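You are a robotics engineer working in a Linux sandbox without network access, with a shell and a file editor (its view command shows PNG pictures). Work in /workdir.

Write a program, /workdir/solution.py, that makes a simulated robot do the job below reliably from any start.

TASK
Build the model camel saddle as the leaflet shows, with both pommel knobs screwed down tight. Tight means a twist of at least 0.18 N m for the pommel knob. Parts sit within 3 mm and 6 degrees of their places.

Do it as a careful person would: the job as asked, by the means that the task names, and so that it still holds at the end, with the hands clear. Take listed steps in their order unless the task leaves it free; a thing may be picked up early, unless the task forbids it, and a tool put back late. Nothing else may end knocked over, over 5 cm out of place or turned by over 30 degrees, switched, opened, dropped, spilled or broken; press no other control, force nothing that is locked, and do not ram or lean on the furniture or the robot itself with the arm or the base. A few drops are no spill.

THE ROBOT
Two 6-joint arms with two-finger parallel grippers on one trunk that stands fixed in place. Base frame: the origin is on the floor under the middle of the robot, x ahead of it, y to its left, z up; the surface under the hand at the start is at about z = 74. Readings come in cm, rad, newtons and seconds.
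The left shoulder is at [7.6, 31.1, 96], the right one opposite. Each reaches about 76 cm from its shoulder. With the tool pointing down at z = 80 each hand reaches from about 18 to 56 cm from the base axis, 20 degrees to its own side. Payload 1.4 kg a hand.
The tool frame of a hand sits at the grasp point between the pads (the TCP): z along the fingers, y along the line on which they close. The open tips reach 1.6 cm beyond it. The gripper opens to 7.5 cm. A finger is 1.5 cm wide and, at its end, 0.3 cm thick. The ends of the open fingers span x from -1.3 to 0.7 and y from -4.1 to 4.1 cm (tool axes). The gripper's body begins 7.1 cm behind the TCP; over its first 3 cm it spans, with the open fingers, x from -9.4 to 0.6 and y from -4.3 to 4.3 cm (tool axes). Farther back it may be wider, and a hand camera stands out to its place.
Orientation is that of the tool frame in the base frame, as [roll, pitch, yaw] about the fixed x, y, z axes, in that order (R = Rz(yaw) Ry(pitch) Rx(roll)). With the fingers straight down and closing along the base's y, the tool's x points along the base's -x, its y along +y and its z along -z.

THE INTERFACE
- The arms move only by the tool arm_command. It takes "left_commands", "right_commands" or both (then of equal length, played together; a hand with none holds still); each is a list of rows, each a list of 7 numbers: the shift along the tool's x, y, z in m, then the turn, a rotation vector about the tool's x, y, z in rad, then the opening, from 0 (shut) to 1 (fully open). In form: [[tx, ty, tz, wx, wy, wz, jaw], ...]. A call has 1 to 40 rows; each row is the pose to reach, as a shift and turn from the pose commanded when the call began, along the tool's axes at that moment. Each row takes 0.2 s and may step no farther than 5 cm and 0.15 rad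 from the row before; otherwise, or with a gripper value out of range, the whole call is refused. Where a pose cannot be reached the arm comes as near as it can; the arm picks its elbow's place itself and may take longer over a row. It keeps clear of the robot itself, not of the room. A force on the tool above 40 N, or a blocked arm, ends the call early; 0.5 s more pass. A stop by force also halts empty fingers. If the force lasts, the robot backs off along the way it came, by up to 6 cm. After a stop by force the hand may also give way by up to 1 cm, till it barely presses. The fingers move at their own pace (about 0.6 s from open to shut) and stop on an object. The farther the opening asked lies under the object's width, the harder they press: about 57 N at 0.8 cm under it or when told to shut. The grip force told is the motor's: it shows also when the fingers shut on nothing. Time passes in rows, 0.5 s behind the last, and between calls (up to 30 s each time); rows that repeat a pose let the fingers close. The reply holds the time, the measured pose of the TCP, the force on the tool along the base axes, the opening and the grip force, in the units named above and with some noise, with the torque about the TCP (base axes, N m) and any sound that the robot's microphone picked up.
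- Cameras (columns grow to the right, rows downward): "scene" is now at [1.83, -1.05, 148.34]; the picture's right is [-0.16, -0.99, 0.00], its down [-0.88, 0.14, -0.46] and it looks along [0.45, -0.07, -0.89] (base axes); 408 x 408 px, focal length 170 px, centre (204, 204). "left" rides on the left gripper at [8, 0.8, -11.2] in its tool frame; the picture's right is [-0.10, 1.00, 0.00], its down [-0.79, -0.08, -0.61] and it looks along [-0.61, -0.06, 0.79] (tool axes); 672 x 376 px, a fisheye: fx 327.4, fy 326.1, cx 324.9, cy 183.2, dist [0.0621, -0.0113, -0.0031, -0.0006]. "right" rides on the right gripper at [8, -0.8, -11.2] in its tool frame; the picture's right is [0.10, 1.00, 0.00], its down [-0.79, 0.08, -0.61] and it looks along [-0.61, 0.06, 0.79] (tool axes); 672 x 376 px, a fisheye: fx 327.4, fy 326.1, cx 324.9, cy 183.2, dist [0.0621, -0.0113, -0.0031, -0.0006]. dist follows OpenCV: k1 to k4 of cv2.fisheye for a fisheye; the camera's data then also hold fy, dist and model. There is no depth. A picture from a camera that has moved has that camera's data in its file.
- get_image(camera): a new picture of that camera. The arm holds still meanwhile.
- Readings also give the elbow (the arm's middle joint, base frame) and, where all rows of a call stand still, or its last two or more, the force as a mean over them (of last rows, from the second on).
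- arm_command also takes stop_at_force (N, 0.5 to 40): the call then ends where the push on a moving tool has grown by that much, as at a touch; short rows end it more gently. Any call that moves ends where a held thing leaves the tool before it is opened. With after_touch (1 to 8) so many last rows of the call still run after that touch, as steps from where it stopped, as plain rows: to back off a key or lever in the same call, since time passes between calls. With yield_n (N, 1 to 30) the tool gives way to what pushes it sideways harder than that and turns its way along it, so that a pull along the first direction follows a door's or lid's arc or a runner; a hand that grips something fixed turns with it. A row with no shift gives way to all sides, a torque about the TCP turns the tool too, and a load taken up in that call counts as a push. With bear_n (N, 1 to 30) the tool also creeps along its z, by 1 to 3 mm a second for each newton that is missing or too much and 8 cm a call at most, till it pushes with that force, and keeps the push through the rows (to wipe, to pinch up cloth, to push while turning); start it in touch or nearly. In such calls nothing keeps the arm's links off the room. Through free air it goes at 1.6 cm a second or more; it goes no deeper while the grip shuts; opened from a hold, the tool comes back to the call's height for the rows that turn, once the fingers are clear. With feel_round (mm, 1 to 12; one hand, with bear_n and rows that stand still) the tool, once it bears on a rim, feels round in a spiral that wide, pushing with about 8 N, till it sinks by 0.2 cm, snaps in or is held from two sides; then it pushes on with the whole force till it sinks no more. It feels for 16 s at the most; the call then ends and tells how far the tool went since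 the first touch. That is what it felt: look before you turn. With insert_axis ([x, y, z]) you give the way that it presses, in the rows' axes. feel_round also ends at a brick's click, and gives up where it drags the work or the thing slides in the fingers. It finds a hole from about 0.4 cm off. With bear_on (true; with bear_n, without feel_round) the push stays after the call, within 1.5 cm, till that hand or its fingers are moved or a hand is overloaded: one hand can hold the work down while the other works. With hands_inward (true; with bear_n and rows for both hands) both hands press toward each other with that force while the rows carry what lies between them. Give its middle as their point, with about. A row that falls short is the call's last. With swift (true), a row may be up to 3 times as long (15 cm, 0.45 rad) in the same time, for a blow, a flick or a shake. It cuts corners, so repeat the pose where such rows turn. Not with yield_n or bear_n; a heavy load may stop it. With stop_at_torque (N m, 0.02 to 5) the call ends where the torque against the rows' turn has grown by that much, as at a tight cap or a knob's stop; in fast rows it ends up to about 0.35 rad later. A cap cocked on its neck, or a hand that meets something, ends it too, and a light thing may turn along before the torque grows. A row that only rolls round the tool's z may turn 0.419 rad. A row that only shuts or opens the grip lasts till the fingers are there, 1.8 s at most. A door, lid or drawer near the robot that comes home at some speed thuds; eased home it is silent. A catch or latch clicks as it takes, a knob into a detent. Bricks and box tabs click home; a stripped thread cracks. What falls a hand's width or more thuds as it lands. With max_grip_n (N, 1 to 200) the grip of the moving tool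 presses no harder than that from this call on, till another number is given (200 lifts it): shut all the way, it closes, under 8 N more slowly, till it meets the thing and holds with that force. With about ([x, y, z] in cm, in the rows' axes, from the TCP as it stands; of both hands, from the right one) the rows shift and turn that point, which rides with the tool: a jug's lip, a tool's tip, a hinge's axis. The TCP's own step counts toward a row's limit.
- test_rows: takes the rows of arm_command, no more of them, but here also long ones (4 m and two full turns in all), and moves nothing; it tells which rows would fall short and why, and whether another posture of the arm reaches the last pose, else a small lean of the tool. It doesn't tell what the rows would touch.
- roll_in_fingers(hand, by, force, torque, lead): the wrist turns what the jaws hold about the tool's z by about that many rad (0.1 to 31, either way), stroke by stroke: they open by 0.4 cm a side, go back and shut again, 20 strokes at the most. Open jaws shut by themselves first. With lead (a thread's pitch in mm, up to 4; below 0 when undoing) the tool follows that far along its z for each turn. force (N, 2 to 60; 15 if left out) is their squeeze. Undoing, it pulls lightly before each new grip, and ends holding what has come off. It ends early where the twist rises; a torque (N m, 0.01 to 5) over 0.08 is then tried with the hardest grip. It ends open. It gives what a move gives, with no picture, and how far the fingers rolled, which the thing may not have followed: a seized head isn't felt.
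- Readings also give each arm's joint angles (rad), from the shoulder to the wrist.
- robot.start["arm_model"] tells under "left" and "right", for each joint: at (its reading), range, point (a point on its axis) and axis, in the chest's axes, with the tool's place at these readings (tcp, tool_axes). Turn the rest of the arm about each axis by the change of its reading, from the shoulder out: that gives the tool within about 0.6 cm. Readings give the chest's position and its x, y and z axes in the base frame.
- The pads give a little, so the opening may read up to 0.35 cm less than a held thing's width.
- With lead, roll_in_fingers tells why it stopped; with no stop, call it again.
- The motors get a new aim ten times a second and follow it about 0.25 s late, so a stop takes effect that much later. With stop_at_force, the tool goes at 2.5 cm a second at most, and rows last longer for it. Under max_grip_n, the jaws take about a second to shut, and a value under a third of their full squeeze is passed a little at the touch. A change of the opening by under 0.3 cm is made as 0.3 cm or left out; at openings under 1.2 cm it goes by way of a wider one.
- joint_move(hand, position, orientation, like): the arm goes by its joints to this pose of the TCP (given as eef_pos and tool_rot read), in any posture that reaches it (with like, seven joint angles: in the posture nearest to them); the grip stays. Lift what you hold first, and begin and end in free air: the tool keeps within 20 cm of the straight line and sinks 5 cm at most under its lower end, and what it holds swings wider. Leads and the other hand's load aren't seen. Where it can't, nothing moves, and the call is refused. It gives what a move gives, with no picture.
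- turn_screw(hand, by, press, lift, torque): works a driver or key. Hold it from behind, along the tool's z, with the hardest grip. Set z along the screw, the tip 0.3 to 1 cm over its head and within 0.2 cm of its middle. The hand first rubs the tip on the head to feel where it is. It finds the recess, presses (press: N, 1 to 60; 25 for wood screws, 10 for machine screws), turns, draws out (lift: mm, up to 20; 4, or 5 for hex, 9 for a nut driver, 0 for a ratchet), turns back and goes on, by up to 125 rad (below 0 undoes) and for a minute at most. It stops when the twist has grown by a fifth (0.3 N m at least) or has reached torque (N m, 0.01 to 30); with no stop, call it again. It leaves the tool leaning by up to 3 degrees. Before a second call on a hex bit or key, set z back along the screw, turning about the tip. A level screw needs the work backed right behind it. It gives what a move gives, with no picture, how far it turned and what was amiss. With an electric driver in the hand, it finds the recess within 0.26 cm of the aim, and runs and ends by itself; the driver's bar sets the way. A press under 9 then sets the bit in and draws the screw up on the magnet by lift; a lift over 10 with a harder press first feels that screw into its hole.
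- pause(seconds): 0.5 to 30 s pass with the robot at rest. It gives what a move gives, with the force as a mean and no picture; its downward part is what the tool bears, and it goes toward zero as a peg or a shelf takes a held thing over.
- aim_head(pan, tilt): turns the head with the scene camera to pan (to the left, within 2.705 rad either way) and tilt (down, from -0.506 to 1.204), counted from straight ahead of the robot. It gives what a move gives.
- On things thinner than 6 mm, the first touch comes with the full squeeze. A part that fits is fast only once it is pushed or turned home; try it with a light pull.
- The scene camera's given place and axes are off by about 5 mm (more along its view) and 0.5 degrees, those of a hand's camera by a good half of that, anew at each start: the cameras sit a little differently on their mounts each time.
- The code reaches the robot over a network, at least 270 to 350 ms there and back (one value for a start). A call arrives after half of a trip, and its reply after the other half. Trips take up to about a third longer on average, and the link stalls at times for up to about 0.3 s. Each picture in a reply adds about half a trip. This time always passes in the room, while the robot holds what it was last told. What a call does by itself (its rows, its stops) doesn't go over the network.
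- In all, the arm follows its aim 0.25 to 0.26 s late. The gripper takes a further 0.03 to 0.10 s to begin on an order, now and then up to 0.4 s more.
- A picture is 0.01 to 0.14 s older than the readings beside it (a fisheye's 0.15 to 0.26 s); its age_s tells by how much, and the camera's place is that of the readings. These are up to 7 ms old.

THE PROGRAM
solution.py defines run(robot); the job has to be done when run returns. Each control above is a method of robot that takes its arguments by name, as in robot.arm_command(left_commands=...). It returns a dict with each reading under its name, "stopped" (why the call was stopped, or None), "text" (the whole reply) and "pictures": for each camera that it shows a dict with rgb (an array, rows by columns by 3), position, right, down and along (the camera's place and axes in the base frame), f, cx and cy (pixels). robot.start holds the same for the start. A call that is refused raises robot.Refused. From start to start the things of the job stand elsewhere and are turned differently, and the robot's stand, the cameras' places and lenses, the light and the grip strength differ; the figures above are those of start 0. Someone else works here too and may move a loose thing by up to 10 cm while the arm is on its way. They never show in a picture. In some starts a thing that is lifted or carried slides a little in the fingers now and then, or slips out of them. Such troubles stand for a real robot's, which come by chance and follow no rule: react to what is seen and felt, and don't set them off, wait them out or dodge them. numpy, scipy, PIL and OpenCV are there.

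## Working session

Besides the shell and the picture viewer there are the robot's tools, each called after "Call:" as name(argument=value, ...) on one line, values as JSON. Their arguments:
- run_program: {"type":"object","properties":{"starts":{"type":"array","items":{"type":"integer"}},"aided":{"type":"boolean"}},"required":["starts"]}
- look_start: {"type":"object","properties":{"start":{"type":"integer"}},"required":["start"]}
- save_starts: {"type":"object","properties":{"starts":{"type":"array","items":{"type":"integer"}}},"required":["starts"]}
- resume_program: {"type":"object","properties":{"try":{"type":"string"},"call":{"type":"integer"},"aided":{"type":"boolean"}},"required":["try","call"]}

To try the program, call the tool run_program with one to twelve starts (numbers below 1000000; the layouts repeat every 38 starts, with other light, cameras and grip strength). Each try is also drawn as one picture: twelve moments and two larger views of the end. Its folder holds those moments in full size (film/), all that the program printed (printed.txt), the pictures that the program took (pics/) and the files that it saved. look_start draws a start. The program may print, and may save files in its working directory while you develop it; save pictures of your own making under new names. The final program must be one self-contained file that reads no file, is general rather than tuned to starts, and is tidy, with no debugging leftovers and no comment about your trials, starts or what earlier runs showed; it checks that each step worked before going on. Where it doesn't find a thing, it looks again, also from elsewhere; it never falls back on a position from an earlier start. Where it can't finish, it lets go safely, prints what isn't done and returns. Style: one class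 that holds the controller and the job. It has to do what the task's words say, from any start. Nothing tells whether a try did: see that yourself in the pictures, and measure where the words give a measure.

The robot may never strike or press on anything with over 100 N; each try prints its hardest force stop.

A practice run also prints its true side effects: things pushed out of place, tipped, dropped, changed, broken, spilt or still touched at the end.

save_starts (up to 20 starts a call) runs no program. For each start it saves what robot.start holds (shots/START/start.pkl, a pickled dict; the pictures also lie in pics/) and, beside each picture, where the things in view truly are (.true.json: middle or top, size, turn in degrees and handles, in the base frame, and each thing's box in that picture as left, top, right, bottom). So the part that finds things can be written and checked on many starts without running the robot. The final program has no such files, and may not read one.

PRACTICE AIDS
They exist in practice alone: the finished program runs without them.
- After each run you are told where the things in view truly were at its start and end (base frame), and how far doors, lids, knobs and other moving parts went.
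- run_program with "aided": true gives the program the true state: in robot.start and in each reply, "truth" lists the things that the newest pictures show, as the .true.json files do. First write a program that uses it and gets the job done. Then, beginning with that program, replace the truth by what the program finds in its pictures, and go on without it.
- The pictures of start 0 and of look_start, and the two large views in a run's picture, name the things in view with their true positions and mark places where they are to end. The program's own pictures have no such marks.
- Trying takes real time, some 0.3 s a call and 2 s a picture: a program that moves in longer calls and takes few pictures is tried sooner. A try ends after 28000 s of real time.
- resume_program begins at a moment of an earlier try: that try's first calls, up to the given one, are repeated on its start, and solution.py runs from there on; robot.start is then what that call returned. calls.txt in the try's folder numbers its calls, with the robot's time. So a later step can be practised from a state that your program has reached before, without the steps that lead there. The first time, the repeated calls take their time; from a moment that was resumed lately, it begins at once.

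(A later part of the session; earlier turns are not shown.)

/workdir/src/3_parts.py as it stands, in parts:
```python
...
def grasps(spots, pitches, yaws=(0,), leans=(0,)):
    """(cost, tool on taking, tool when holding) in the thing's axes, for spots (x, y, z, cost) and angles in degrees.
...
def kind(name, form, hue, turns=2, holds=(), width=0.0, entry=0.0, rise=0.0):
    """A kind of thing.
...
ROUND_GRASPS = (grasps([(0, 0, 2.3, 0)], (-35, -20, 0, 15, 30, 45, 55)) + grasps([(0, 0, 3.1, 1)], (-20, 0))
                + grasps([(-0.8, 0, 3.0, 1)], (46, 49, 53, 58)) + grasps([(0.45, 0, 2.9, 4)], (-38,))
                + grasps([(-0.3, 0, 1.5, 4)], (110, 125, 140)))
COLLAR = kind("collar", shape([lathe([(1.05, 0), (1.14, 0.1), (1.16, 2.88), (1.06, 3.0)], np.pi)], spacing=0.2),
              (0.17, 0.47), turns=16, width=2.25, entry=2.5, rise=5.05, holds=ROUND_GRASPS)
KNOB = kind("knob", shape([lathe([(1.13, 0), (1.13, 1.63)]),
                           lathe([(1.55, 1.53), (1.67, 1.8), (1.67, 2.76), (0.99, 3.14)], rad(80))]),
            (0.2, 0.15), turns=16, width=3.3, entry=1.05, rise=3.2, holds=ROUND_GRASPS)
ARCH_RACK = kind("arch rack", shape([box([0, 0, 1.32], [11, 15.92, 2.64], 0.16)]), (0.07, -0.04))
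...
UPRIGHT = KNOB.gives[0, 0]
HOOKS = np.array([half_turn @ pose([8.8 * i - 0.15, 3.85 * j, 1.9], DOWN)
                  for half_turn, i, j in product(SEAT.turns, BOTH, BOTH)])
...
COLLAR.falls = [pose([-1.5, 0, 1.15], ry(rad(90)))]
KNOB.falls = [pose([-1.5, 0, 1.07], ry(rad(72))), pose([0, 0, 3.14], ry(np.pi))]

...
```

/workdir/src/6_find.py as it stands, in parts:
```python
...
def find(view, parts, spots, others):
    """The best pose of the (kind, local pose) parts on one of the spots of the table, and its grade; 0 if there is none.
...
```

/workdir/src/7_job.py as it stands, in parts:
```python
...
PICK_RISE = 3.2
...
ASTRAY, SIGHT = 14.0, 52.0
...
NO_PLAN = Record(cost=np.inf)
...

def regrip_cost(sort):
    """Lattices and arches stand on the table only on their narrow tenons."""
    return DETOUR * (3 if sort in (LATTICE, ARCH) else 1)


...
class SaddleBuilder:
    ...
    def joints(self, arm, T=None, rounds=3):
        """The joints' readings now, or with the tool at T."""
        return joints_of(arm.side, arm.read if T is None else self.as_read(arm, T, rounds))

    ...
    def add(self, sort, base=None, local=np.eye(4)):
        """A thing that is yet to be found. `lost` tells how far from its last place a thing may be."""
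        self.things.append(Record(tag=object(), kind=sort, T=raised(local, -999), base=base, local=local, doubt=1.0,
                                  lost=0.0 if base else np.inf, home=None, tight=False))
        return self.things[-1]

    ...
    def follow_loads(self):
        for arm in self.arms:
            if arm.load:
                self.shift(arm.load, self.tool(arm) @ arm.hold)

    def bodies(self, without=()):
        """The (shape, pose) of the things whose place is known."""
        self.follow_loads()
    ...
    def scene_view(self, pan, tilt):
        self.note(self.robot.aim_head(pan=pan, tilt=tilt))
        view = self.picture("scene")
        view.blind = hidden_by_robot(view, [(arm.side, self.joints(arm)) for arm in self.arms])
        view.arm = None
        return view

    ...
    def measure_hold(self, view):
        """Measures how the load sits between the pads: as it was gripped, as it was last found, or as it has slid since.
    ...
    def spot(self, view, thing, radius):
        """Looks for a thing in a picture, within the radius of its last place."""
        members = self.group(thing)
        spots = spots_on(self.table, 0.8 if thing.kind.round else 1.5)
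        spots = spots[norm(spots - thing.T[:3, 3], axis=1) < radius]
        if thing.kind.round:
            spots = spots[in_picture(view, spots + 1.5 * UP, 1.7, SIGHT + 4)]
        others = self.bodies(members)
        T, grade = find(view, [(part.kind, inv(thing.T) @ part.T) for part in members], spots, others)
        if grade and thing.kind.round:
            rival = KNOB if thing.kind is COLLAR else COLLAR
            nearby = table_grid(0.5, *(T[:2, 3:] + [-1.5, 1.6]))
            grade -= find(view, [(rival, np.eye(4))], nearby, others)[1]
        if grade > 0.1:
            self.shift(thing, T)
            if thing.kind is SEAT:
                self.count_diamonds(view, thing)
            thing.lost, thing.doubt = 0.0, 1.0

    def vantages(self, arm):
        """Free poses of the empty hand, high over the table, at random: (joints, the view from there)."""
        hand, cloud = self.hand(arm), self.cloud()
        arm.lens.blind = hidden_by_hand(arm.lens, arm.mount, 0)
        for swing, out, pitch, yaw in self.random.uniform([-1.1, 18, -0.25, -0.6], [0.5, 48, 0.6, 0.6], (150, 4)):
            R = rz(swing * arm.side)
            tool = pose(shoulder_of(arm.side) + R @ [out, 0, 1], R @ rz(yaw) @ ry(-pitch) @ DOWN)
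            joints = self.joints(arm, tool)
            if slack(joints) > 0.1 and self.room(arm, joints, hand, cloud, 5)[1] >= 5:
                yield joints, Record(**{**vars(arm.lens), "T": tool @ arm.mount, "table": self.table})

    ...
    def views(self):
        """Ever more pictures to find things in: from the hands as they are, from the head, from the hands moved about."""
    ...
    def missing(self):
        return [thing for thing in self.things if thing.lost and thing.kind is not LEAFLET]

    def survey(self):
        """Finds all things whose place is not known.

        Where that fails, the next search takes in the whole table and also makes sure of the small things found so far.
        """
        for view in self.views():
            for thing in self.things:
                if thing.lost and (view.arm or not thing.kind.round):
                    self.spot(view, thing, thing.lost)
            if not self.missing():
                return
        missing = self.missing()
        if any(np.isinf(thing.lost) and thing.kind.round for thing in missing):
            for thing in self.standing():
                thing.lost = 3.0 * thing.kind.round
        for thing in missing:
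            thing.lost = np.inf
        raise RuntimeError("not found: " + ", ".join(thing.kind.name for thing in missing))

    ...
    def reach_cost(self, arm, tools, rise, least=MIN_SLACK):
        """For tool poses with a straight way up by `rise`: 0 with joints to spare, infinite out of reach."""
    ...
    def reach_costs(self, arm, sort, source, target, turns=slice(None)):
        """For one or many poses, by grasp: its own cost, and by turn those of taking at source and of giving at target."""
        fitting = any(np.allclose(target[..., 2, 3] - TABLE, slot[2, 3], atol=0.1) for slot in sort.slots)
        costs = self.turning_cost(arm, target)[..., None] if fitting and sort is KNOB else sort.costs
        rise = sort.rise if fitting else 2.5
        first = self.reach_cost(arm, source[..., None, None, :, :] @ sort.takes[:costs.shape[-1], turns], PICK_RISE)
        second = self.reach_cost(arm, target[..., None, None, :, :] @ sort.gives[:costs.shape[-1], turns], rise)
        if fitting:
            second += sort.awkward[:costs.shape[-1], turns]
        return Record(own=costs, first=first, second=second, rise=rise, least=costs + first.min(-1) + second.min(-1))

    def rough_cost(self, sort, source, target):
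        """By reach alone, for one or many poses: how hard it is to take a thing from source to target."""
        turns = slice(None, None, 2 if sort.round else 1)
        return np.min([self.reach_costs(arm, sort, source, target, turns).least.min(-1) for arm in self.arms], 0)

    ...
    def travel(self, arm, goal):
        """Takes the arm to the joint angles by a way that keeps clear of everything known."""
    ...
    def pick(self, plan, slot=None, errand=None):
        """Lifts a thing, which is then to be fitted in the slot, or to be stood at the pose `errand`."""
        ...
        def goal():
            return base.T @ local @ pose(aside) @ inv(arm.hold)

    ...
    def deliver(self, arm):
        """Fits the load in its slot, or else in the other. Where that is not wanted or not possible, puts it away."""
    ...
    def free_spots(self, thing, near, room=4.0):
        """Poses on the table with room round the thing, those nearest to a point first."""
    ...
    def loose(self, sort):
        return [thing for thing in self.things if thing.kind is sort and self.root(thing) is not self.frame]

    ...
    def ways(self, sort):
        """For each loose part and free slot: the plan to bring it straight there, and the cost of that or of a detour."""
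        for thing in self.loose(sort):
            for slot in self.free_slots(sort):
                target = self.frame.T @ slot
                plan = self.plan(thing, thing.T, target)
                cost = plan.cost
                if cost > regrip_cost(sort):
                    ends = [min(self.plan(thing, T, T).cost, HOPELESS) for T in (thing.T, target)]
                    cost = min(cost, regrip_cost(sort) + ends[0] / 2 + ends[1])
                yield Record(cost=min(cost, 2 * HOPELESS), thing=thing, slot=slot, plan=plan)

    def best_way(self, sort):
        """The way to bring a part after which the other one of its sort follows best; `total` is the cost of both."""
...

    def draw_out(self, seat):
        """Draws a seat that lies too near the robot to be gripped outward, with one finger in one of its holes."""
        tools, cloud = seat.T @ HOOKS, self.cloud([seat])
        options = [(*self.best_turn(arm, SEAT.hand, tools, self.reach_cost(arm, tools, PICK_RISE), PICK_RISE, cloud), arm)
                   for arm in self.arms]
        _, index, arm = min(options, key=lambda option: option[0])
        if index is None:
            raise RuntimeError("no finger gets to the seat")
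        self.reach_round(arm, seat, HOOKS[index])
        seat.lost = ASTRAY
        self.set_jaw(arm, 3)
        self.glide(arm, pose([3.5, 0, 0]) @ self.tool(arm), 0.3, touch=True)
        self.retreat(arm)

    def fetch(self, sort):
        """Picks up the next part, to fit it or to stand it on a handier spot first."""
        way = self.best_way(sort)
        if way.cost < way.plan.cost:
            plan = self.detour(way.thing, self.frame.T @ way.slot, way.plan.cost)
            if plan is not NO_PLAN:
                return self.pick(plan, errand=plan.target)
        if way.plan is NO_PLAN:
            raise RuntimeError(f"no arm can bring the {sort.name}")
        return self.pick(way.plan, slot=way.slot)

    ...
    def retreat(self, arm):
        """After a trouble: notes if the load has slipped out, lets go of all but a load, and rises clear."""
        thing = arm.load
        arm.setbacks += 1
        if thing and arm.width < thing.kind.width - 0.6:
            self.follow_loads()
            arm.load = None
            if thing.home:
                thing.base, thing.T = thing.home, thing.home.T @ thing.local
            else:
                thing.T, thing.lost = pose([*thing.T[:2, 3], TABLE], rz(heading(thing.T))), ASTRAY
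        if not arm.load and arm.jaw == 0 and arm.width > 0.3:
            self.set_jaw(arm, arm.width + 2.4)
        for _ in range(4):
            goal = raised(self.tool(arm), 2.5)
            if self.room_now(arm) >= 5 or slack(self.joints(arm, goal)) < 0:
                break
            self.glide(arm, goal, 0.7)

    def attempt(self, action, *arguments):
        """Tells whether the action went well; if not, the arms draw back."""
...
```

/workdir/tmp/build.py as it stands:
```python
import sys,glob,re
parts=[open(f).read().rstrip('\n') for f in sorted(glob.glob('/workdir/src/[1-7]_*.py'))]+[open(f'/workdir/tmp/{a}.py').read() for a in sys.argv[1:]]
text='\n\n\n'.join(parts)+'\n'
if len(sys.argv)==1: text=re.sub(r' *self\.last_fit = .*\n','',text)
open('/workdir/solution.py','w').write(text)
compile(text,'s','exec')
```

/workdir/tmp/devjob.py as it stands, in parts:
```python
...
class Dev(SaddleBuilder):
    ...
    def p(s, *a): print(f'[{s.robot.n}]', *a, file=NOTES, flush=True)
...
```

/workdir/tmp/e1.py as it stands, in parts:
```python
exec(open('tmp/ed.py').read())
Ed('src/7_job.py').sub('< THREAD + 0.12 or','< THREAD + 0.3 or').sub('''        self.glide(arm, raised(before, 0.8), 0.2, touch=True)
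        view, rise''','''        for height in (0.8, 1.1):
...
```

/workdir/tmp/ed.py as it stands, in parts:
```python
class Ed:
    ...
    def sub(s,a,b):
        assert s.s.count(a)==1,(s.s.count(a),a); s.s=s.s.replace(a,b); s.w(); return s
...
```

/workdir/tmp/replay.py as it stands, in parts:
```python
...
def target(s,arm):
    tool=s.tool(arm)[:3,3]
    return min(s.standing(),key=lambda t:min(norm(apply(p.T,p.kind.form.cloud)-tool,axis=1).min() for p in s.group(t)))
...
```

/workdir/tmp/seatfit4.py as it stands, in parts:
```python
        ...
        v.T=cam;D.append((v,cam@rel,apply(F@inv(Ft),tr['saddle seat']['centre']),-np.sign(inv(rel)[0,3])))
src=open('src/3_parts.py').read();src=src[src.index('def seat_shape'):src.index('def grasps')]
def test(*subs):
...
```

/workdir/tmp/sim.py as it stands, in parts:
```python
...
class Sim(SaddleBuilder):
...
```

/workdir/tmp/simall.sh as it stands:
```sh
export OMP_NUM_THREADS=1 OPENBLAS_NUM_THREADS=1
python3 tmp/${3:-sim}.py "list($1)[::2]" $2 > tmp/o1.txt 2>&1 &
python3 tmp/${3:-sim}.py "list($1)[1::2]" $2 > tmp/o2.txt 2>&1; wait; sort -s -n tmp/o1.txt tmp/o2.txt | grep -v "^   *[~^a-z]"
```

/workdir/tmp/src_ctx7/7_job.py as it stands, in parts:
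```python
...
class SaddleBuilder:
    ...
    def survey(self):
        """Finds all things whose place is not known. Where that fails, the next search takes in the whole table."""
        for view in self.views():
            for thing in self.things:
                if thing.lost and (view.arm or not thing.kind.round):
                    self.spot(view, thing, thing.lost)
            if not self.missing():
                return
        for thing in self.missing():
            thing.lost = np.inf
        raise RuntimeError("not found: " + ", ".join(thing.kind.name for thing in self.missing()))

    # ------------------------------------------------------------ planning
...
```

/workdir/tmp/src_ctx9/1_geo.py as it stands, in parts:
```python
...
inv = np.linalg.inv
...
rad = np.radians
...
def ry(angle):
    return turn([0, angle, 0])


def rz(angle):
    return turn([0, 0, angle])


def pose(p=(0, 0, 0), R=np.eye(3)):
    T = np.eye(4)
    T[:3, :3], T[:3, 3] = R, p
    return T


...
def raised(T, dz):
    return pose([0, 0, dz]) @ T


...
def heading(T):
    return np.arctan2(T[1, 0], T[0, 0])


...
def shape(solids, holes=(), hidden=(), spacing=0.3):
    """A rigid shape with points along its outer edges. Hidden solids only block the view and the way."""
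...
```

```bash
cd /workdir && python3 - <<'E'
exec(open('tmp/ed.py').read())
e=Ed('src/7_job.py')
e.sub('''lost=0.0 if base else np.inf, home=None, tight=False))''','''lost=0.0 if base else np.inf, searches=0, home=None, tight=False))''')
e.sub('''        T, grade = find(view, [(part.kind, inv(thing.T) @ part.T) for part in members], spots, others)
''','''        T, grade = find(view, [(part.kind, inv(thing.T) @ part.T) for part in members], spots, others)
        for rest in falls_of(thing):
            place, merit = find(view, [(thing.kind, rest)], spots, others)
            if merit > grade:
                T, grade = place @ rest, merit
''')
e.sub('''def regrip_cost(sort):''','''def falls_of(thing):
    """The ways in which a thing may lie that has slipped out or has been lost more than once."""
    return thing.kind.falls if thing.searches > 2 and not thing.base else []


def regrip_cost(sort):''')
e.sub('''        for view in self.views():
            for thing in self.things:''','''        for thing in self.missing():
            thing.searches += 1
        for view in self.views():
            for thing in self.things:''')
e.sub('''rz(heading(thing.T))), ASTRAY
''','''rz(heading(thing.T))), ASTRAY
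                thing.searches += 1
''')
e.sub('''        if arm.load:
            self.measure_hold(view)
        self.travel(arm, self.joints(arm, goal()))''','''        if arm.load:
            self.measure_hold(view)
        if falls_of(thing):
            self.check_rest(view, thing)
        self.travel(arm, self.joints(arm, goal()))''')
e.sub('''    def vantages(self, arm):''','''    def check_rest(self, view, thing):
        """Makes sure from near by that a round part stands or lies as it seemed to from afar."""
        before = thing.T
        self.spot(view, thing, 4)
        if thing.T[:3, 2] @ before[:3, 2] < 0.8:
            raise RuntimeError(f"the {thing.kind.name} does not lie as it seemed to")
        thing.T = before

    def vantages(self, arm):''')
e.sub('''        first = self.reach_cost(arm, source[..., None, None, :, :] @ sort.takes[:costs.shape[-1], turns], PICK_RISE)
        second = self.reach_cost(arm, target[..., None, None, :, :] @ sort.gives[:costs.shape[-1], turns], rise)
        if fitting:
            second += sort.awkward[:costs.shape[-1], turns]
''','''        chosen = slice(costs.shape[-1]), turns
        takes = source[..., None, None, :, :] @ sort.takes[chosen]
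        first = self.reach_cost(arm, takes, PICK_RISE)
        first[sort.round & (np.abs(takes[..., 2, 1]) > 0.15)] = np.inf
        second = self.reach_cost(arm, target[..., None, None, :, :] @ sort.gives[chosen], rise)
        if fitting:
            second += sort.awkward[chosen]
''')
e.sub('''    def draw_out(self, seat):''','''    def stand_up(self, thing):
        """Picks up a round part that has fallen over: to stand it up, or else to lay it so that this can follow."""
        spots = list(islice(self.free_spots(thing, thing.T[:3, 3]), 0, None, 3))

        def upright(source):
            return min((self.plan(thing, source, spot) for spot in spots), key=cost_of, default=NO_PLAN)

        plan = upright(thing.T)
        if plan is NO_PLAN:
            sides = [spot @ half_turn @ thing.kind.falls[0] for spot in spots for half_turn in thing.kind.turns[::4]]
            plans = [plan for plan in (self.plan(thing, thing.T, side) for side in sides) if plan is not NO_PLAN]
            plans.sort(key=lambda plan: plan.cost + self.rough_cost(thing.kind, plan.target, np.array(spots)).min())
            plan = min(plans[:8], key=lambda plan: plan.cost + upright(plan.target).cost, default=NO_PLAN)
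        if plan is NO_PLAN:
            raise RuntimeError(f"no arm can stand the {thing.kind.name} up")
        self.pick(plan, errand=plan.target)

    def draw_out(self, seat):'''.replace('half_turn','quarter'))
e.sub('''        way = self.best_way(sort)
        if way.cost < way.plan.cost:''','''        for thing in self.loose(sort):
            if thing.T[2, 2] < 0.9:
                return self.stand_up(thing)
        way = self.best_way(sort)
        if way.cost < way.plan.cost:''')
E
cat > tmp/simfall.py <<'E'
exec(open('/workdir/tmp/sim.py').read().split("if __name__")[0])
for n in eval(sys.argv[1]):
    s=Sim(n,int(sys.argv[2]));t0=time.time()
    for t in [t for t in s.things if t.kind.round]:
        r=t.kind.falls[s.rng.integers(len(t.kind.falls))];t.T=pose(t.T[:3,3],rz(s.rng.uniform(0,7)))@r;s.out.append(f'| {np.degrees(np.arccos(r[2,2])):.0f}@{t.T[0,3]:.0f},{t.T[1,3]:.0f}')
        with contextlib.redirect_stdout(io.StringIO()):
            for k in range(3):
                s.troubles=0
                if t.T[2,2]>.9 or not s.attempt(s.stand_up,t): break
                a=[a for a in s.arms if a.load][0]
                if not s.attempt(s.deliver,a): a.load=None;t.T=raised(t.T,-999);break
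        if t.T[2,2]<.9: s.out.append('FAIL')
    print(n,f'{time.time()-t0:.0f}s',' '.join(s.out),flush=True)
E
timeout 550 bash tmp/simall.sh "range(0,38,4)" 1 simfall | cut -c1-330
```

```text
0 3s | 72@39,-18 >Kl-20(40,36,0) | 180@61,-29 !no_arm_can_stand_the_knob_up@g FAIL | 90@59,36 !no_arm_can_stand_the_collar_up@g FAIL | 90@33,32 !no_arm_can_stand_the_collar_up@g FAIL
4 5s | 72@62,-15 >Kr-20(24,-8,45) | 180@31,-36 !no_arm_can_stand_the_knob_up@g FAIL | 90@28,6 >Cl-38(24,40,45)c7.1 | 90@47,48 !no_arm_can_stand_the_collar_up@g FAIL
8 4s | 180@52,-43 !no_arm_can_stand_the_knob_up@g FAIL | 72@59,-33 !no_arm_can_stand_the_knob_up@g FAIL | 90@35,27 !no_arm_can_stand_the_collar_up@g FAIL | 90@18,16 !no_arm_can_stand_the_collar_up@g FAIL
12 4s | 72@65,-24 !no_arm_can_stand_the_knob_up@g FAIL | 72@56,-16 !no_arm_can_stand_the_knob_up@g FAIL | 90@25,28 !no_arm_can_stand_the_collar_up@g FAIL | 90@24,19 >Cl58(28,-12,113)c4.3
16 3s | 180@41,-3 !no_arm_can_stand_the_knob_up@g FAIL | 72@56,-30 >Kr-20(28,-36,157) | 90@50,26 !no_arm_can_stand_the_collar_up@g FAIL | 90@33,45 !no_arm_can_stand_the_collar_up@g FAIL
20 5s | 180@58,-3 !no_arm_can_stand_the_knob_up@g FAIL | 72@57,-30 >Kr-20(36,-24,157) | 90@28,12 >Cl40(32,38,90)c20.7 >Cl53(36,44,68)c3.6 | 90@40,27 >Cl-38(28,36,157)c7.3
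24 3s | 72@54,-3 !no_arm_can_stand_the_knob_up@g FAIL | 180@51,-24 !no_arm_can_stand_the_knob_up@g FAIL | 90@19,14 !no_arm_can_stand_the_collar_up@g FAIL | 90@39,51 >Cl-38(28,16,90)c6.9
28 4s | 180@41,-28 !no_arm_can_stand_the_knob_up@g FAIL | 72@34,-17 >Kl-20(28,20,157) | 90@24,28 !no_arm_can_stand_the_collar_up@g FAIL | 90@52,56 !no_arm_can_stand_the_collar_up@g FAIL
32 3s | 72@43,-10 >Kr-20(40,-28,0) | 180@38,-5 !no_arm_can_stand_the_knob_up@g FAIL | 90@54,50 >Cl-38(36,36,68)c6.8 | 90@36,19 >Cl53(40,-12,135)c3.6
36 3s | 180@70,-27 !no_arm_can_stand_the_knob_up@g FAIL | 180@66,-10 !no_arm_can_stand_the_knob_up@g FAIL | 90@26,13 >Cl53(28,-12,113)c4.2 | 90@24,38 !no_arm_can_stand_the_collar_up@g FAIL
```

```bash
cd /workdir && python3 - <<'E'
exec(open('tmp/ed.py').read())
e=Ed('src/3_parts.py')
e.sub(''' + grasps([(0.45, 0, 2.9, 4)], (-38,))
                + grasps([(-0.3, 0, 1.5, 4)], (110, 125, 140)))''',''')
FALLEN_GRASPS = (grasps([(0.8, 0, 2.9, 4)], (-41, -37)) + grasps([(-0.7, 0, 2.3, 2)], (72, 90, 115))
                 + grasps([(0.7, 0, 1.2, 0)], (-128,)))''')
e.sub('rise=5.05, holds=ROUND_GRASPS','rise=5.05, holds=ROUND_GRASPS + FALLEN_GRASPS')
e.sub('rise=3.2, holds=ROUND_GRASPS','rise=3.2, holds=ROUND_GRASPS + FALLEN_GRASPS')
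e.sub('''KNOB.falls = [pose([-1.5, 0, 1.07], ry(rad(72))), pose([0, 0, 3.14], ry(np.pi))]''','''KNOB.falls = [pose([-1.5, 0, 1.07], ry(rad(72))), pose([-1.5, 0, 1.67], ry(rad(90))), pose([0, 0, 3.14], ry(np.pi))]''')
e=Ed('src/7_job.py')
e.sub('before[:3, 2] < 0.8','before[:3, 2] < 0.96')
e.sub('''            sides = [spot @ quarter @ thing.kind.falls[0] for spot in spots for quarter in thing.kind.turns[::4]]
''','''            rest = thing.kind.falls[int(thing.T[2, 2] < -0.9)]
            sides = [spot @ quarter @ rest for spot in spots for quarter in thing.kind.turns[::4]]
''')
E
timeout 550 bash tmp/simall.sh "range(0,38,3)" 1 simfall | cut -c1-330 | sed 's/!no_arm_can_stand_the_[a-z]*_up@g//g'
```

```text
0 4s | 90@39,-18 >Kr53(28,20,68)c4.5 | 90@61,-28  FAIL | 90@59,36  FAIL | 90@33,32  FAIL
3 5s | 90@39,-29 >Kr-41(36,-24,90)c6.9 | 90@35,-41 >Kr58(48,-36,0)c5.7 | 90@41,35 >Cl-37(24,36,45)c5.4 | 90@31,33 >Cl53(52,44,22)c3.7
6 10s | 72@26,-1 >Kr46(36,0,45) | 72@20,5 >Kl49(32,-16,113)c2.5 | 90@26,47 >Cl90(28,26,90)c8.0 >Cl53(24,-12,90)c3.6 | 90@22,14 >Cr53(32,24,68)c3.7
9 8s | 180@45,4 >Kr-52(52,-30,0)c9.2 >Kr53(40,0,112)c2.9 | 72@52,-25 >Kl-20(44,32,135) | 90@32,39 >Cl-37(28,36,157)c6.6 | 90@35,45 >Cl53(36,-16,113)c3.6
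12 9s | 72@65,-24  FAIL | 72@56,-16  FAIL | 90@25,28 >Cl-52(36,38,90)c14.8 >Cl53(28,-16,113)c3.6 | 90@24,19 >Cl58(28,-8,113)c4.3
15 9s | 90@23,-5  FAIL | 90@28,-38 >Kr53(36,-4,45)c3.1 | 90@20,28 >Cl72(24,38,90)c7.6 >Cl53(24,-32,90)c3.6 | 90@52,24  FAIL
18 8s | 180@55,-27 >Kr-52(40,-30,180)c8.9 >Kr72(36,2,17)c5.3 >Kl-20(36,24,135) | 90@66,2  FAIL | 90@29,22  FAIL | 90@38,12 >Cl-41(28,12,22)c6.3
21 7s | 90@57,-28 >Kr-41(24,-24,157)c7.1 | 72@48,-21 >Kr-35(24,-16,90)c2.8 | 90@21,10 >Cr53(28,12,68)c3.6 | 90@21,27 >Cl72(52,46,90)c7.7 >Cl53(28,-4,113)c3.6
24 8s | 90@54,-3  FAIL | 180@51,-24 >Kr-52(52,-26,0)c9.0 >Kr53(52,-28,135)c2.9 | 90@19,14 >Cl72(24,22,90)c7.6 >Cl53(28,8,90)c3.6 | 90@39,51 >Cl-37(24,28,90)c5.5
27 7s | 90@56,10  FAIL | 180@33,-2 >Kr-52(28,-10,90)c9.1 >Kr-37(28,-12,112)c5.4 | 90@36,49 >Cl53(36,-4,135)c3.6 | 90@18,48 >Cl53(28,-4,113)c3.5
30 17s | 90@70,-8  FAIL | 90@45,-31 >Kr90(28,14,90)c6.8 >Kl-20(32,20,157) | 90@36,41 >Cl65(24,22,90)c11.6 >Cl53(40,-20,135)c3.6 | 90@26,1 >Cr72(28,-13,90)c7.7 >Cr53(36,-4,45)c3.5
33 15s | 72@56,-36 >Kr90(24,-18,90)c6.8 >Kl-20(24,36,22) | 90@72,-28  FAIL | 90@32,31 >Cl65(28,-18,90)c11.4 >Cr53(32,32,68)c3.6 | 90@22,25 >Cl53(28,-24,113)c3.5
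36 5s | 180@70,-27 >Kr-52(40,-30,0)c8.9 >Kl-35(28,20,112)c5.1 | 180@66,-10  FAIL | 90@26,13 >Cl53(40,-8,135)c4.1 | 90@24,38  FAIL
```

```bash
cd /workdir && cat > tmp/up.py <<'E'
class Up(Dev):
    def build(s):
        R = [t for t in s.things if t.kind.round]; bad = []
        for t in R: t.searches = 2
        def step():
            if s.missing(): return s.survey()
            for a in s.arms:
                if a.load: return s.deliver(a)
            t = [t for t in R if t.T[2, 2] < .9 and bad.count(t) < 2][0]
            try: s.stand_up(t)
            except RuntimeError as x:
                if 'no arm' in str(x): bad.append(t)
                raise
        try:
            for _ in range(30):
                if not s.missing() and not any(a.load for a in s.arms) and all(t.T[2, 2] > .9 or bad.count(t) > 1 for t in R): break
                if s.attempt(step): s.troubles = 0
                s.p('STATE', [(t.kind.name, t.T[:2, 3].round().tolist(), round(np.degrees(np.arccos(np.clip(t.T[2, 2], -1, 1))))) for t in R])
            for a in s.arms: s.attempt(s.park, a)
            s.scene_view(0, .95); s.p('END', [(t['name'], t['centre'], t['tilt']) for t in s.robot.truth if 'pommel' in t['name']])
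        finally: pickle.dump(s.log, open('log.pkl', 'wb'))
def run(robot): Up(robot).build()
E
python3 tmp/build.py devjob v2 up; sed -n 198,208p runs/032_start456/calls.txt; sed -n 172,179p runs/032_start467/calls.txt
```

```text
198 388.6 s arm_command
199 391.0 s arm_command
200 393.4 s arm_command
201 393.7 s get_image
202 398.6 s arm_command
203 400.4 s arm_command
204 401.7 s aim_head
205 402.0 s get_image
206 403.8 s arm_command
207 408.7 s arm_command
208 410.7 s arm_command
172 344.0 s arm_command
173 344.3 s get_image
174 348.5 s arm_command
175 349.8 s aim_head
176 350.1 s get_image
177 352.0 s arm_command
178 357.1 s arm_command
179 360.4 s arm_command
```

Call:
resume_program(try="032_start456", call=204, aided=true)

```text
start 456: the program ran to its end; ended at 743 s after 159 calls; force stops 0; side effects: none; picture: runs/034_start456/film.png
truly, at the start (base frame, cm): saddle frame middle [40.3, 3.3, 75.2], turned 144.0 degrees; saddle arch middle [46.4, 27.6, 83.3], turned -88.0 degrees; side lattice middle [48.1, -23.7, 78.7], turned -93.0 degrees; pommel collar middle [31.1, 32.3, 75.5], turned 114.0 degrees; saddle arch middle [46.6, 21.2, 83.3], turned -88.0 degrees; side lattice middle [54.1, -24.0, 78.7], turned -93.0 degrees; saddle seat middle [33.0, -35.6, 75.3], turned -131.0 degrees; pommel knob middle [61.1, -29.1, 75.5], turned 164.0 degrees; pommel knob middle [37.9, -17.0, 75.5], turned -143.0 degrees; arch rack middle [46.5, 24.4, 75.3], turned -88.0 degrees; lattice rack middle [51.1, -23.9, 75.3], turned -93.0 degrees
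truly, at the end (base frame, cm): saddle frame middle [40.3, 3.3, 75.2], turned 144.0 degrees; saddle arch middle [46.6, 25.6, 83.3], turned -93.0 degrees; side lattice middle [48.2, -23.7, 78.8], turned -93.0 degrees; pommel collar middle [44.3, 43.7, 75.5], turned 99.0 degrees; saddle arch middle [46.4, 19.3, 83.3], turned -93.0 degrees; side lattice middle [54.1, -24.0, 78.8], turned -94.0 degrees; pommel collar middle [57.8, 24.6, 75.2], turned 108.0 degrees; saddle seat middle [33.0, -35.6, 75.3], turned -131.0 degrees; pommel knob middle [61.6, -28.3, 75.6], turned 155.0 degrees; pommel knob middle [39.6, -44.3, 75.5], turned -128.0 degrees
trouble: the knob does not lie as it seemed to
trouble: no arm can stand the knob up
trouble: no arm can stand the knob up
trouble: no arm can stand the collar up
trouble: no arm can stand the collar up
```

Call:
resume_program(try="032_start467", call=176, aided=true)

```text
start 467: the program ran to its end; ended at 928 s after 286 calls; force stops 0; side effects: none; picture: runs/035_start467/film.png
truly, at the start (base frame, cm): saddle frame middle [34.2, 17.3, 75.2], turned -165.0 degrees; saddle arch middle [47.4, 39.7, 83.3], turned -87.0 degrees; side lattice middle [41.7, -14.4, 78.7], turned -90.0 degrees; pommel collar middle [28.2, 31.4, 75.5], turned 44.0 degrees; saddle arch middle [47.7, 33.3, 83.3], turned -87.0 degrees; side lattice middle [47.7, -14.4, 78.7], turned -90.0 degrees; pommel collar middle [54.9, 18.7, 75.5], turned 170.0 degrees; saddle seat middle [34.1, -35.6, 75.3], turned -114.0 degrees; pommel knob middle [31.9, -9.3, 75.5], turned -172.0 degrees; pommel knob middle [45.9, 1.9, 75.5], turned -98.0 degrees; arch rack middle [47.5, 36.5, 75.3], turned -87.0 degrees; lattice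 rack middle [44.7, -14.4, 75.3], turned -90.0 degrees; leaflet middle [69.8, 6.6, 87.3], turned -94.0 degrees
truly, at the end (base frame, cm): 
trouble: the knob does not lie as it seemed to
trouble: the knob is not where it was
trouble: the hand does not get to its place
```

```bash
cd /workdir && for r in 034_start456 035_start467; do echo $r; grep -v "  match\|  hold \|picked w\|None moved\|calib\| down [0-4]" runs/$r/notes.txt | cut -c1-210; done
```

```text
034_start456
[29] found knob [ 40.2 -17.3] left moved 99 err 3.3
[29] found collar [32.3 33.7] left moved 99 err 1.8
[39] found collar [56.7 24.5] left moved 99 err 1.9
[69] found knob [ 63.3 -28.4] right moved 99 err 2.3
[69] surveyed
[69] STATE [('knob', [40.0, -18.0], 90), ('knob', [63.0, -28.0], 72), ('collar', [32.0, 33.0], 90), ('collar', [57.0, 25.0], 90)]
[69] PICK r knob [ 40. -18.] at [-0.7  0. ] pitch 115 yaw 180 cost 8.8
[72] found knob [ 40.5 -17.7] right moved 0.6 err 2.5
[72] TROUBLE check_rest:1237 < approach:1501 < reach_round:1531 < pick:1546 < pick:2118 < stand_up:1933 < step:2187
[73] STATE [('knob', [40.0, -18.0], 72), ('knob', [63.0, -28.0], 72), ('collar', [32.0, 33.0], 90), ('collar', [57.0, 25.0], 90)]
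[73] PICK r knob [ 40. -18.] at [-0.7  0. ] pitch 90 yaw 0 cost 6.7
[89] STATE [('knob', [40.0, -18.0], 72), ('knob', [63.0, -28.0], 72), ('collar', [32.0, 33.0], 90), ('collar', [57.0, 25.0], 90)]
[89] SET DOWN [ 24.   -17.5   75.07] 90
[96] STATE [('knob', [25.0, -17.0], 72), ('knob', [63.0, -28.0], 72), ('collar', [32.0, 33.0], 90), ('collar', [57.0, 25.0], 90)]
[96] PICK r knob [ 25. -17.] at [-0.8  0. ] pitch 46 yaw 0 cost 2.4
[99] found knob [ 24.8 -17.3] right moved 0.0 err 2.2
[114] STATE [('knob', [25.0, -17.0], 72), ('knob', [63.0, -28.0], 72), ('collar', [32.0, 33.0], 90), ('collar', [57.0, 25.0], 90)]
[114] SET DOWN [ 40. -44.  74.] -23
[122] STATE [('knob', [40.0, -44.0], 0), ('knob', [63.0, -28.0], 72), ('collar', [32.0, 33.0], 90), ('collar', [57.0, 25.0], 90)]
[122] TROUBLE stand_up:1932 < step:2187
[126] STATE [('knob', [40.0, -44.0], 0), ('knob', [63.0, -28.0], 72), ('collar', [32.0, 33.0], 90), ('collar', [57.0, 25.0], 90)]
[126] TROUBLE stand_up:1932 < step:2187
[127] STATE [('knob', [40.0, -44.0], 0), ('knob', [63.0, -28.0], 72), ('collar', [32.0, 33.0], 90), ('collar', [57.0, 25.0], 90)]
[127] PICK l collar [32. 33.] at [-0.8  0. ] pitch 58 yaw 0 cost 4.8
[131] found collar [32.3 33.6] left moved 0.0 err 1.8
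[144] STATE [('knob', [40.0, -44.0], 0), ('knob', [63.0, -28.0], 72), ('collar', [32.0, 34.0], 90), ('collar', [57.0, 25.0], 90)]
[144] SET DOWN [44. 44. 74.] 22
[152] STATE [('knob', [40.0, -44.0], 0), ('knob', [63.0, -28.0], 72), ('collar', [44.0, 44.0], 0), ('collar', [57.0, 25.0], 90)]
[152] TROUBLE stand_up:1932 < step:2187
[155] STATE [('knob', [40.0, -44.0], 0), ('knob', [63.0, -28.0], 72), ('collar', [44.0, 44.0], 0), ('collar', [57.0, 25.0], 90)]
[155] TROUBLE stand_up:1932 < step:2187
[156] STATE [('knob', [40.0, -44.0], 0), ('knob', [63.0, -28.0], 72), ('collar', [44.0, 44.0], 0), ('collar', [57.0, 25.0], 90)]
[159] END [('pommel collar', [44.3, 43.7, 75.5], 0), ('pommel collar', [57.8, 24.6, 75.2], 90), ('pommel knob', [61.6, -28.3, 75.6], 72), ('pommel knob', [39.6, -44.3, 75.5], 0)]
035_start467
[28] found knob [42.  7.] right moved 99 err 3.2
[28] found knob [38.6 -9.1] right moved 99 err 3.2
[33] found collar [50.2 17.8] left moved 99 err 1.5
[33] found collar [30.8 34. ] left moved 99 err 1.8
[33] surveyed
[33] STATE [('knob', [42.0, 7.0], 180), ('knob', [39.0, -9.0], 180), ('collar', [50.0, 18.0], 90), ('collar', [31.0, 34.0], 90)]
[33] PICK r knob [42.  7.] at [ 0.5 -0.5] pitch 128 yaw 135 cost 8.9
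[39] found collar [30.6 31.2] right moved 2.8 err 3.4
[39] found knob [41.9  7. ] right moved 0.0 err 3.2
[56] STATE [('knob', [42.0, 7.0], 180), ('knob', [39.0, -9.0], 180), ('collar', [50.0, 18.0], 90), ('collar', [31.0, 31.0], 90)]
[56] SET DOWN [ 24.   -29.5   75.67] 0
[65] STATE [('knob', [24.0, -29.0], 90), ('knob', [39.0, -9.0], 180), ('collar', [50.0, 18.0], 90), ('collar', [31.0, 31.0], 90)]
[65] PICK r knob [ 24. -29.] at [ 0.6 -0.6] pitch 53 yaw 135 cost 2.9
[69] found knob [ 24.2 -25.3] right moved 4.3 err 3.1
[69] TROUBLE check_rest:1237 < approach:1501 < reach_round:1531 < pick:1546 < pick:2118 < stand_up:1933 < step:2187
[72] STATE [('knob', [24.0, -25.0], 72), ('knob', [39.0, -9.0], 180), ('collar', [50.0, 18.0], 90), ('collar', [31.0, 31.0], 90)]
[72] PICK r knob [ 24. -25.] at [-0.8  0. ] pitch 53 yaw 0 cost 2.8
[76] TROUBLE look:1172 < approach:1493 < reach_round:1531 < pick:1546 < pick:2118 < stand_up:1933 < step:2187
[79] STATE [('knob', [24.0, -25.0], 72), ('knob', [38.0, -9.0], 180), ('collar', [50.0, 18.0], 90), ('collar', [31.0, 31.0], 90)]
[80] found knob [ 24.4 -29.4] right moved 4.2 err 2.5
[80] surveyed
[80] STATE [('knob', [24.0, -29.0], 90), ('knob', [38.0, -9.0], 180), ('collar', [50.0, 18.0], 90), ('collar', [31.0, 31.0], 90)]
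[80] PICK r knob [ 24. -29.] at [-0.8  0. ] pitch 53 yaw 0 cost 2.9
[85] found knob [ 24.5 -29.5] right moved 0.0 err 2.6
[98] STATE [('knob', [24.0, -30.0], 90), ('knob', [38.0, -9.0], 180), ('collar', [50.0, 18.0], 90), ('collar', [31.0, 31.0], 90)]
[98] SET DOWN [40.  0. 74.] 45
[106] STATE [('knob', [40.0, 0.0], 0), ('knob', [38.0, -9.0], 180), ('collar', [50.0, 18.0], 90), ('collar', [31.0, 30.0], 90)]
[106] PICK r knob [38. -9.] at [0.7 0. ] pitch 128 yaw 180 cost 9.6
[109] found knob [38.4 -9. ] right moved 0.0 err 3.2
[124] STATE [('knob', [40.0, -0.0], 0), ('knob', [38.0, -9.0], 180), ('collar', [50.0, 18.0], 90), ('collar', [31.0, 30.0], 90)]
[124] SET DOWN [ 28.   -21.5   75.67] 147
[132] STATE [('knob', [40.0, -0.0], 0), ('knob', [28.0, -21.0], 90), ('collar', [50.0, 18.0], 90), ('collar', [31.0, 30.0], 90)]
[132] PICK r knob [ 28. -21.] at [ 0.8 -0. ] pitch 53 yaw 180 cost 2.9
[136] found knob [ 28.1 -21.2] right moved 0.0 err 2.5
[149] STATE [('knob', [40.0, -0.0], 0), ('knob', [28.0, -21.0], 90), ('collar', [50.0, 18.0], 90), ('collar', [31.0, 30.0], 90)]
[149] SET DOWN [32.  0. 74.] -112
[157] STATE [('knob', [40.0, 0.0], 0), ('knob', [32.0, -0.0], 0), ('collar', [50.0, 18.0], 90), ('collar', [31.0, 30.0], 90)]
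[157] PICK l collar [50. 18.] at [-0.7  0. ] pitch 90 yaw 0 cost 8.0
[164] found collar [50.1 17.9] left moved 0.0 err 1.6
[186]  down 6 more; miss [ 0.39 -0.29  0.4 ] [-0.17 -0.7   0.04] 
[190] TROUBLE move:1013 < pick:1553 < pick:2118 < stand_up:1933 < step:2187
[192] STATE [('knob', [40.0, -0.0], 0), ('knob', [32.0, -0.0], 0), ('collar', [52.0, 17.0], 87), ('collar', [31.0, 30.0], 90)]
[192] SET DOWN [24.   34.5  75.15] 90
[200] STATE [('knob', [40.0, -0.0], 0), ('knob', [32.0, -0.0], 0), ('collar', [25.0, 35.0], 90), ('collar', [31.0, 30.0], 90)]
[200] PICK l collar [25. 35.] at [-0.8  0. ] pitch 53 yaw 0 cost 3.6
[203] found collar [30.8 34.3] left moved 4.3 err 1.8
[216] STATE [('knob', [40.0, -0.0], 0), ('knob', [32.0, -0.0], 0), ('collar', [25.0, 35.0], 90), ('collar', [31.0, 34.0], 90)]
[216] SET DOWN [ 28. -28.  74.] -67
[227] STATE [('knob', [40.0, -0.0], 0), ('knob', [32.0, -0.0], 0), ('collar', [28.0, -28.0], 0), ('collar', [31.0, 34.0], 90)]
[227] PICK l collar [31. 34.] at [-0.7  0. ] pitch 115 yaw 180 cost 11.5
[232] found collar [30.6 34.1] left moved 0.0 err 1.9
[247] STATE [('knob', [40.0, -0.0], 0), ('knob', [32.0, -0.0], 0), ('collar', [28.0, -28.0], 0), ('collar', [30.0, 34.0], 90)]
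[247] SET DOWN [28.   30.5  75.15] 90
[254] STATE [('knob', [40.0, -0.0], 0), ('knob', [32.0, -0.0], 0), ('collar', [28.0, -28.0], 0), ('collar', [27.0, 30.0], 90)]
[254] PICK l collar [27. 30.] at [-0.8  0. ] pitch 53 yaw 0 cost 3.6
[270] STATE [('knob', [40.0, -0.0], 0), ('knob', [32.0, -0.0], 0), ('collar', [28.0, -28.0], 0), ('collar', [27.0, 30.0], 89)]
[270] SET DOWN [ 28. -16.  74.] -67
[281] STATE [('knob', [40.0, -0.0], 0), ('knob', [32.0, -0.0], 0), ('collar', [29.0, -28.0], 0), ('collar', [28.0, -16.0], 0)]
[286] END [('pommel collar', [31.7, 34.0, 75.2], 90), ('pommel collar', [27.6, -28.0, 75.5], 178), ('pommel knob', [31.5, -0.3, 75.5], 0), ('pommel knob', [39.7, -0.3, 75.5], 0)]
```

View /workdir/runs/035_start467/film.png

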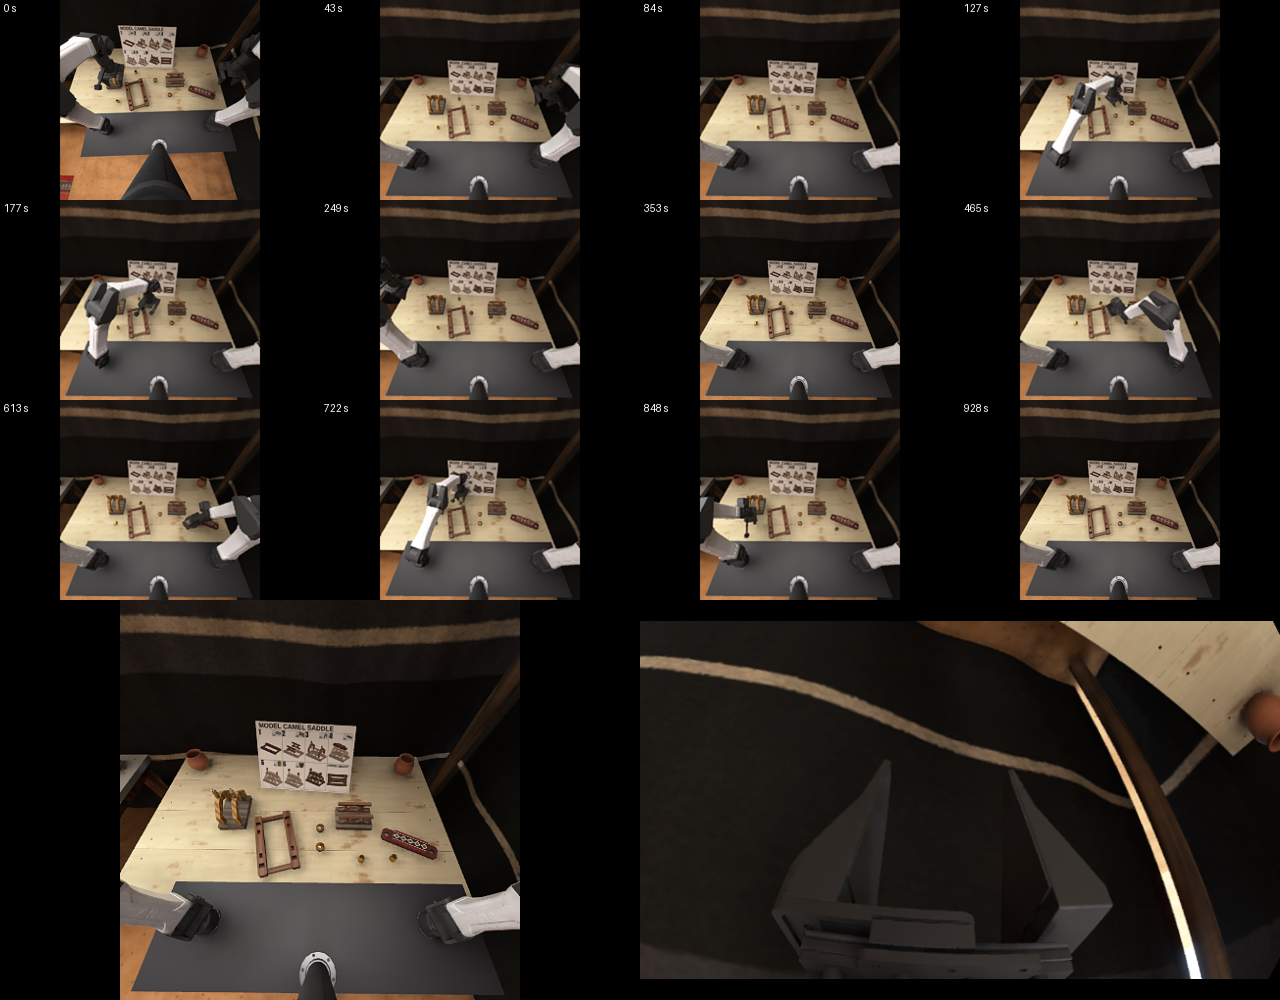

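```bash
cd /workdir && python3 tmp/build.py devjob v2 && df -h . | tail -1 && du -sh runs
```

```text
/dev/vda        252G  7.4G   74G  10% /
5.7G	runs
```

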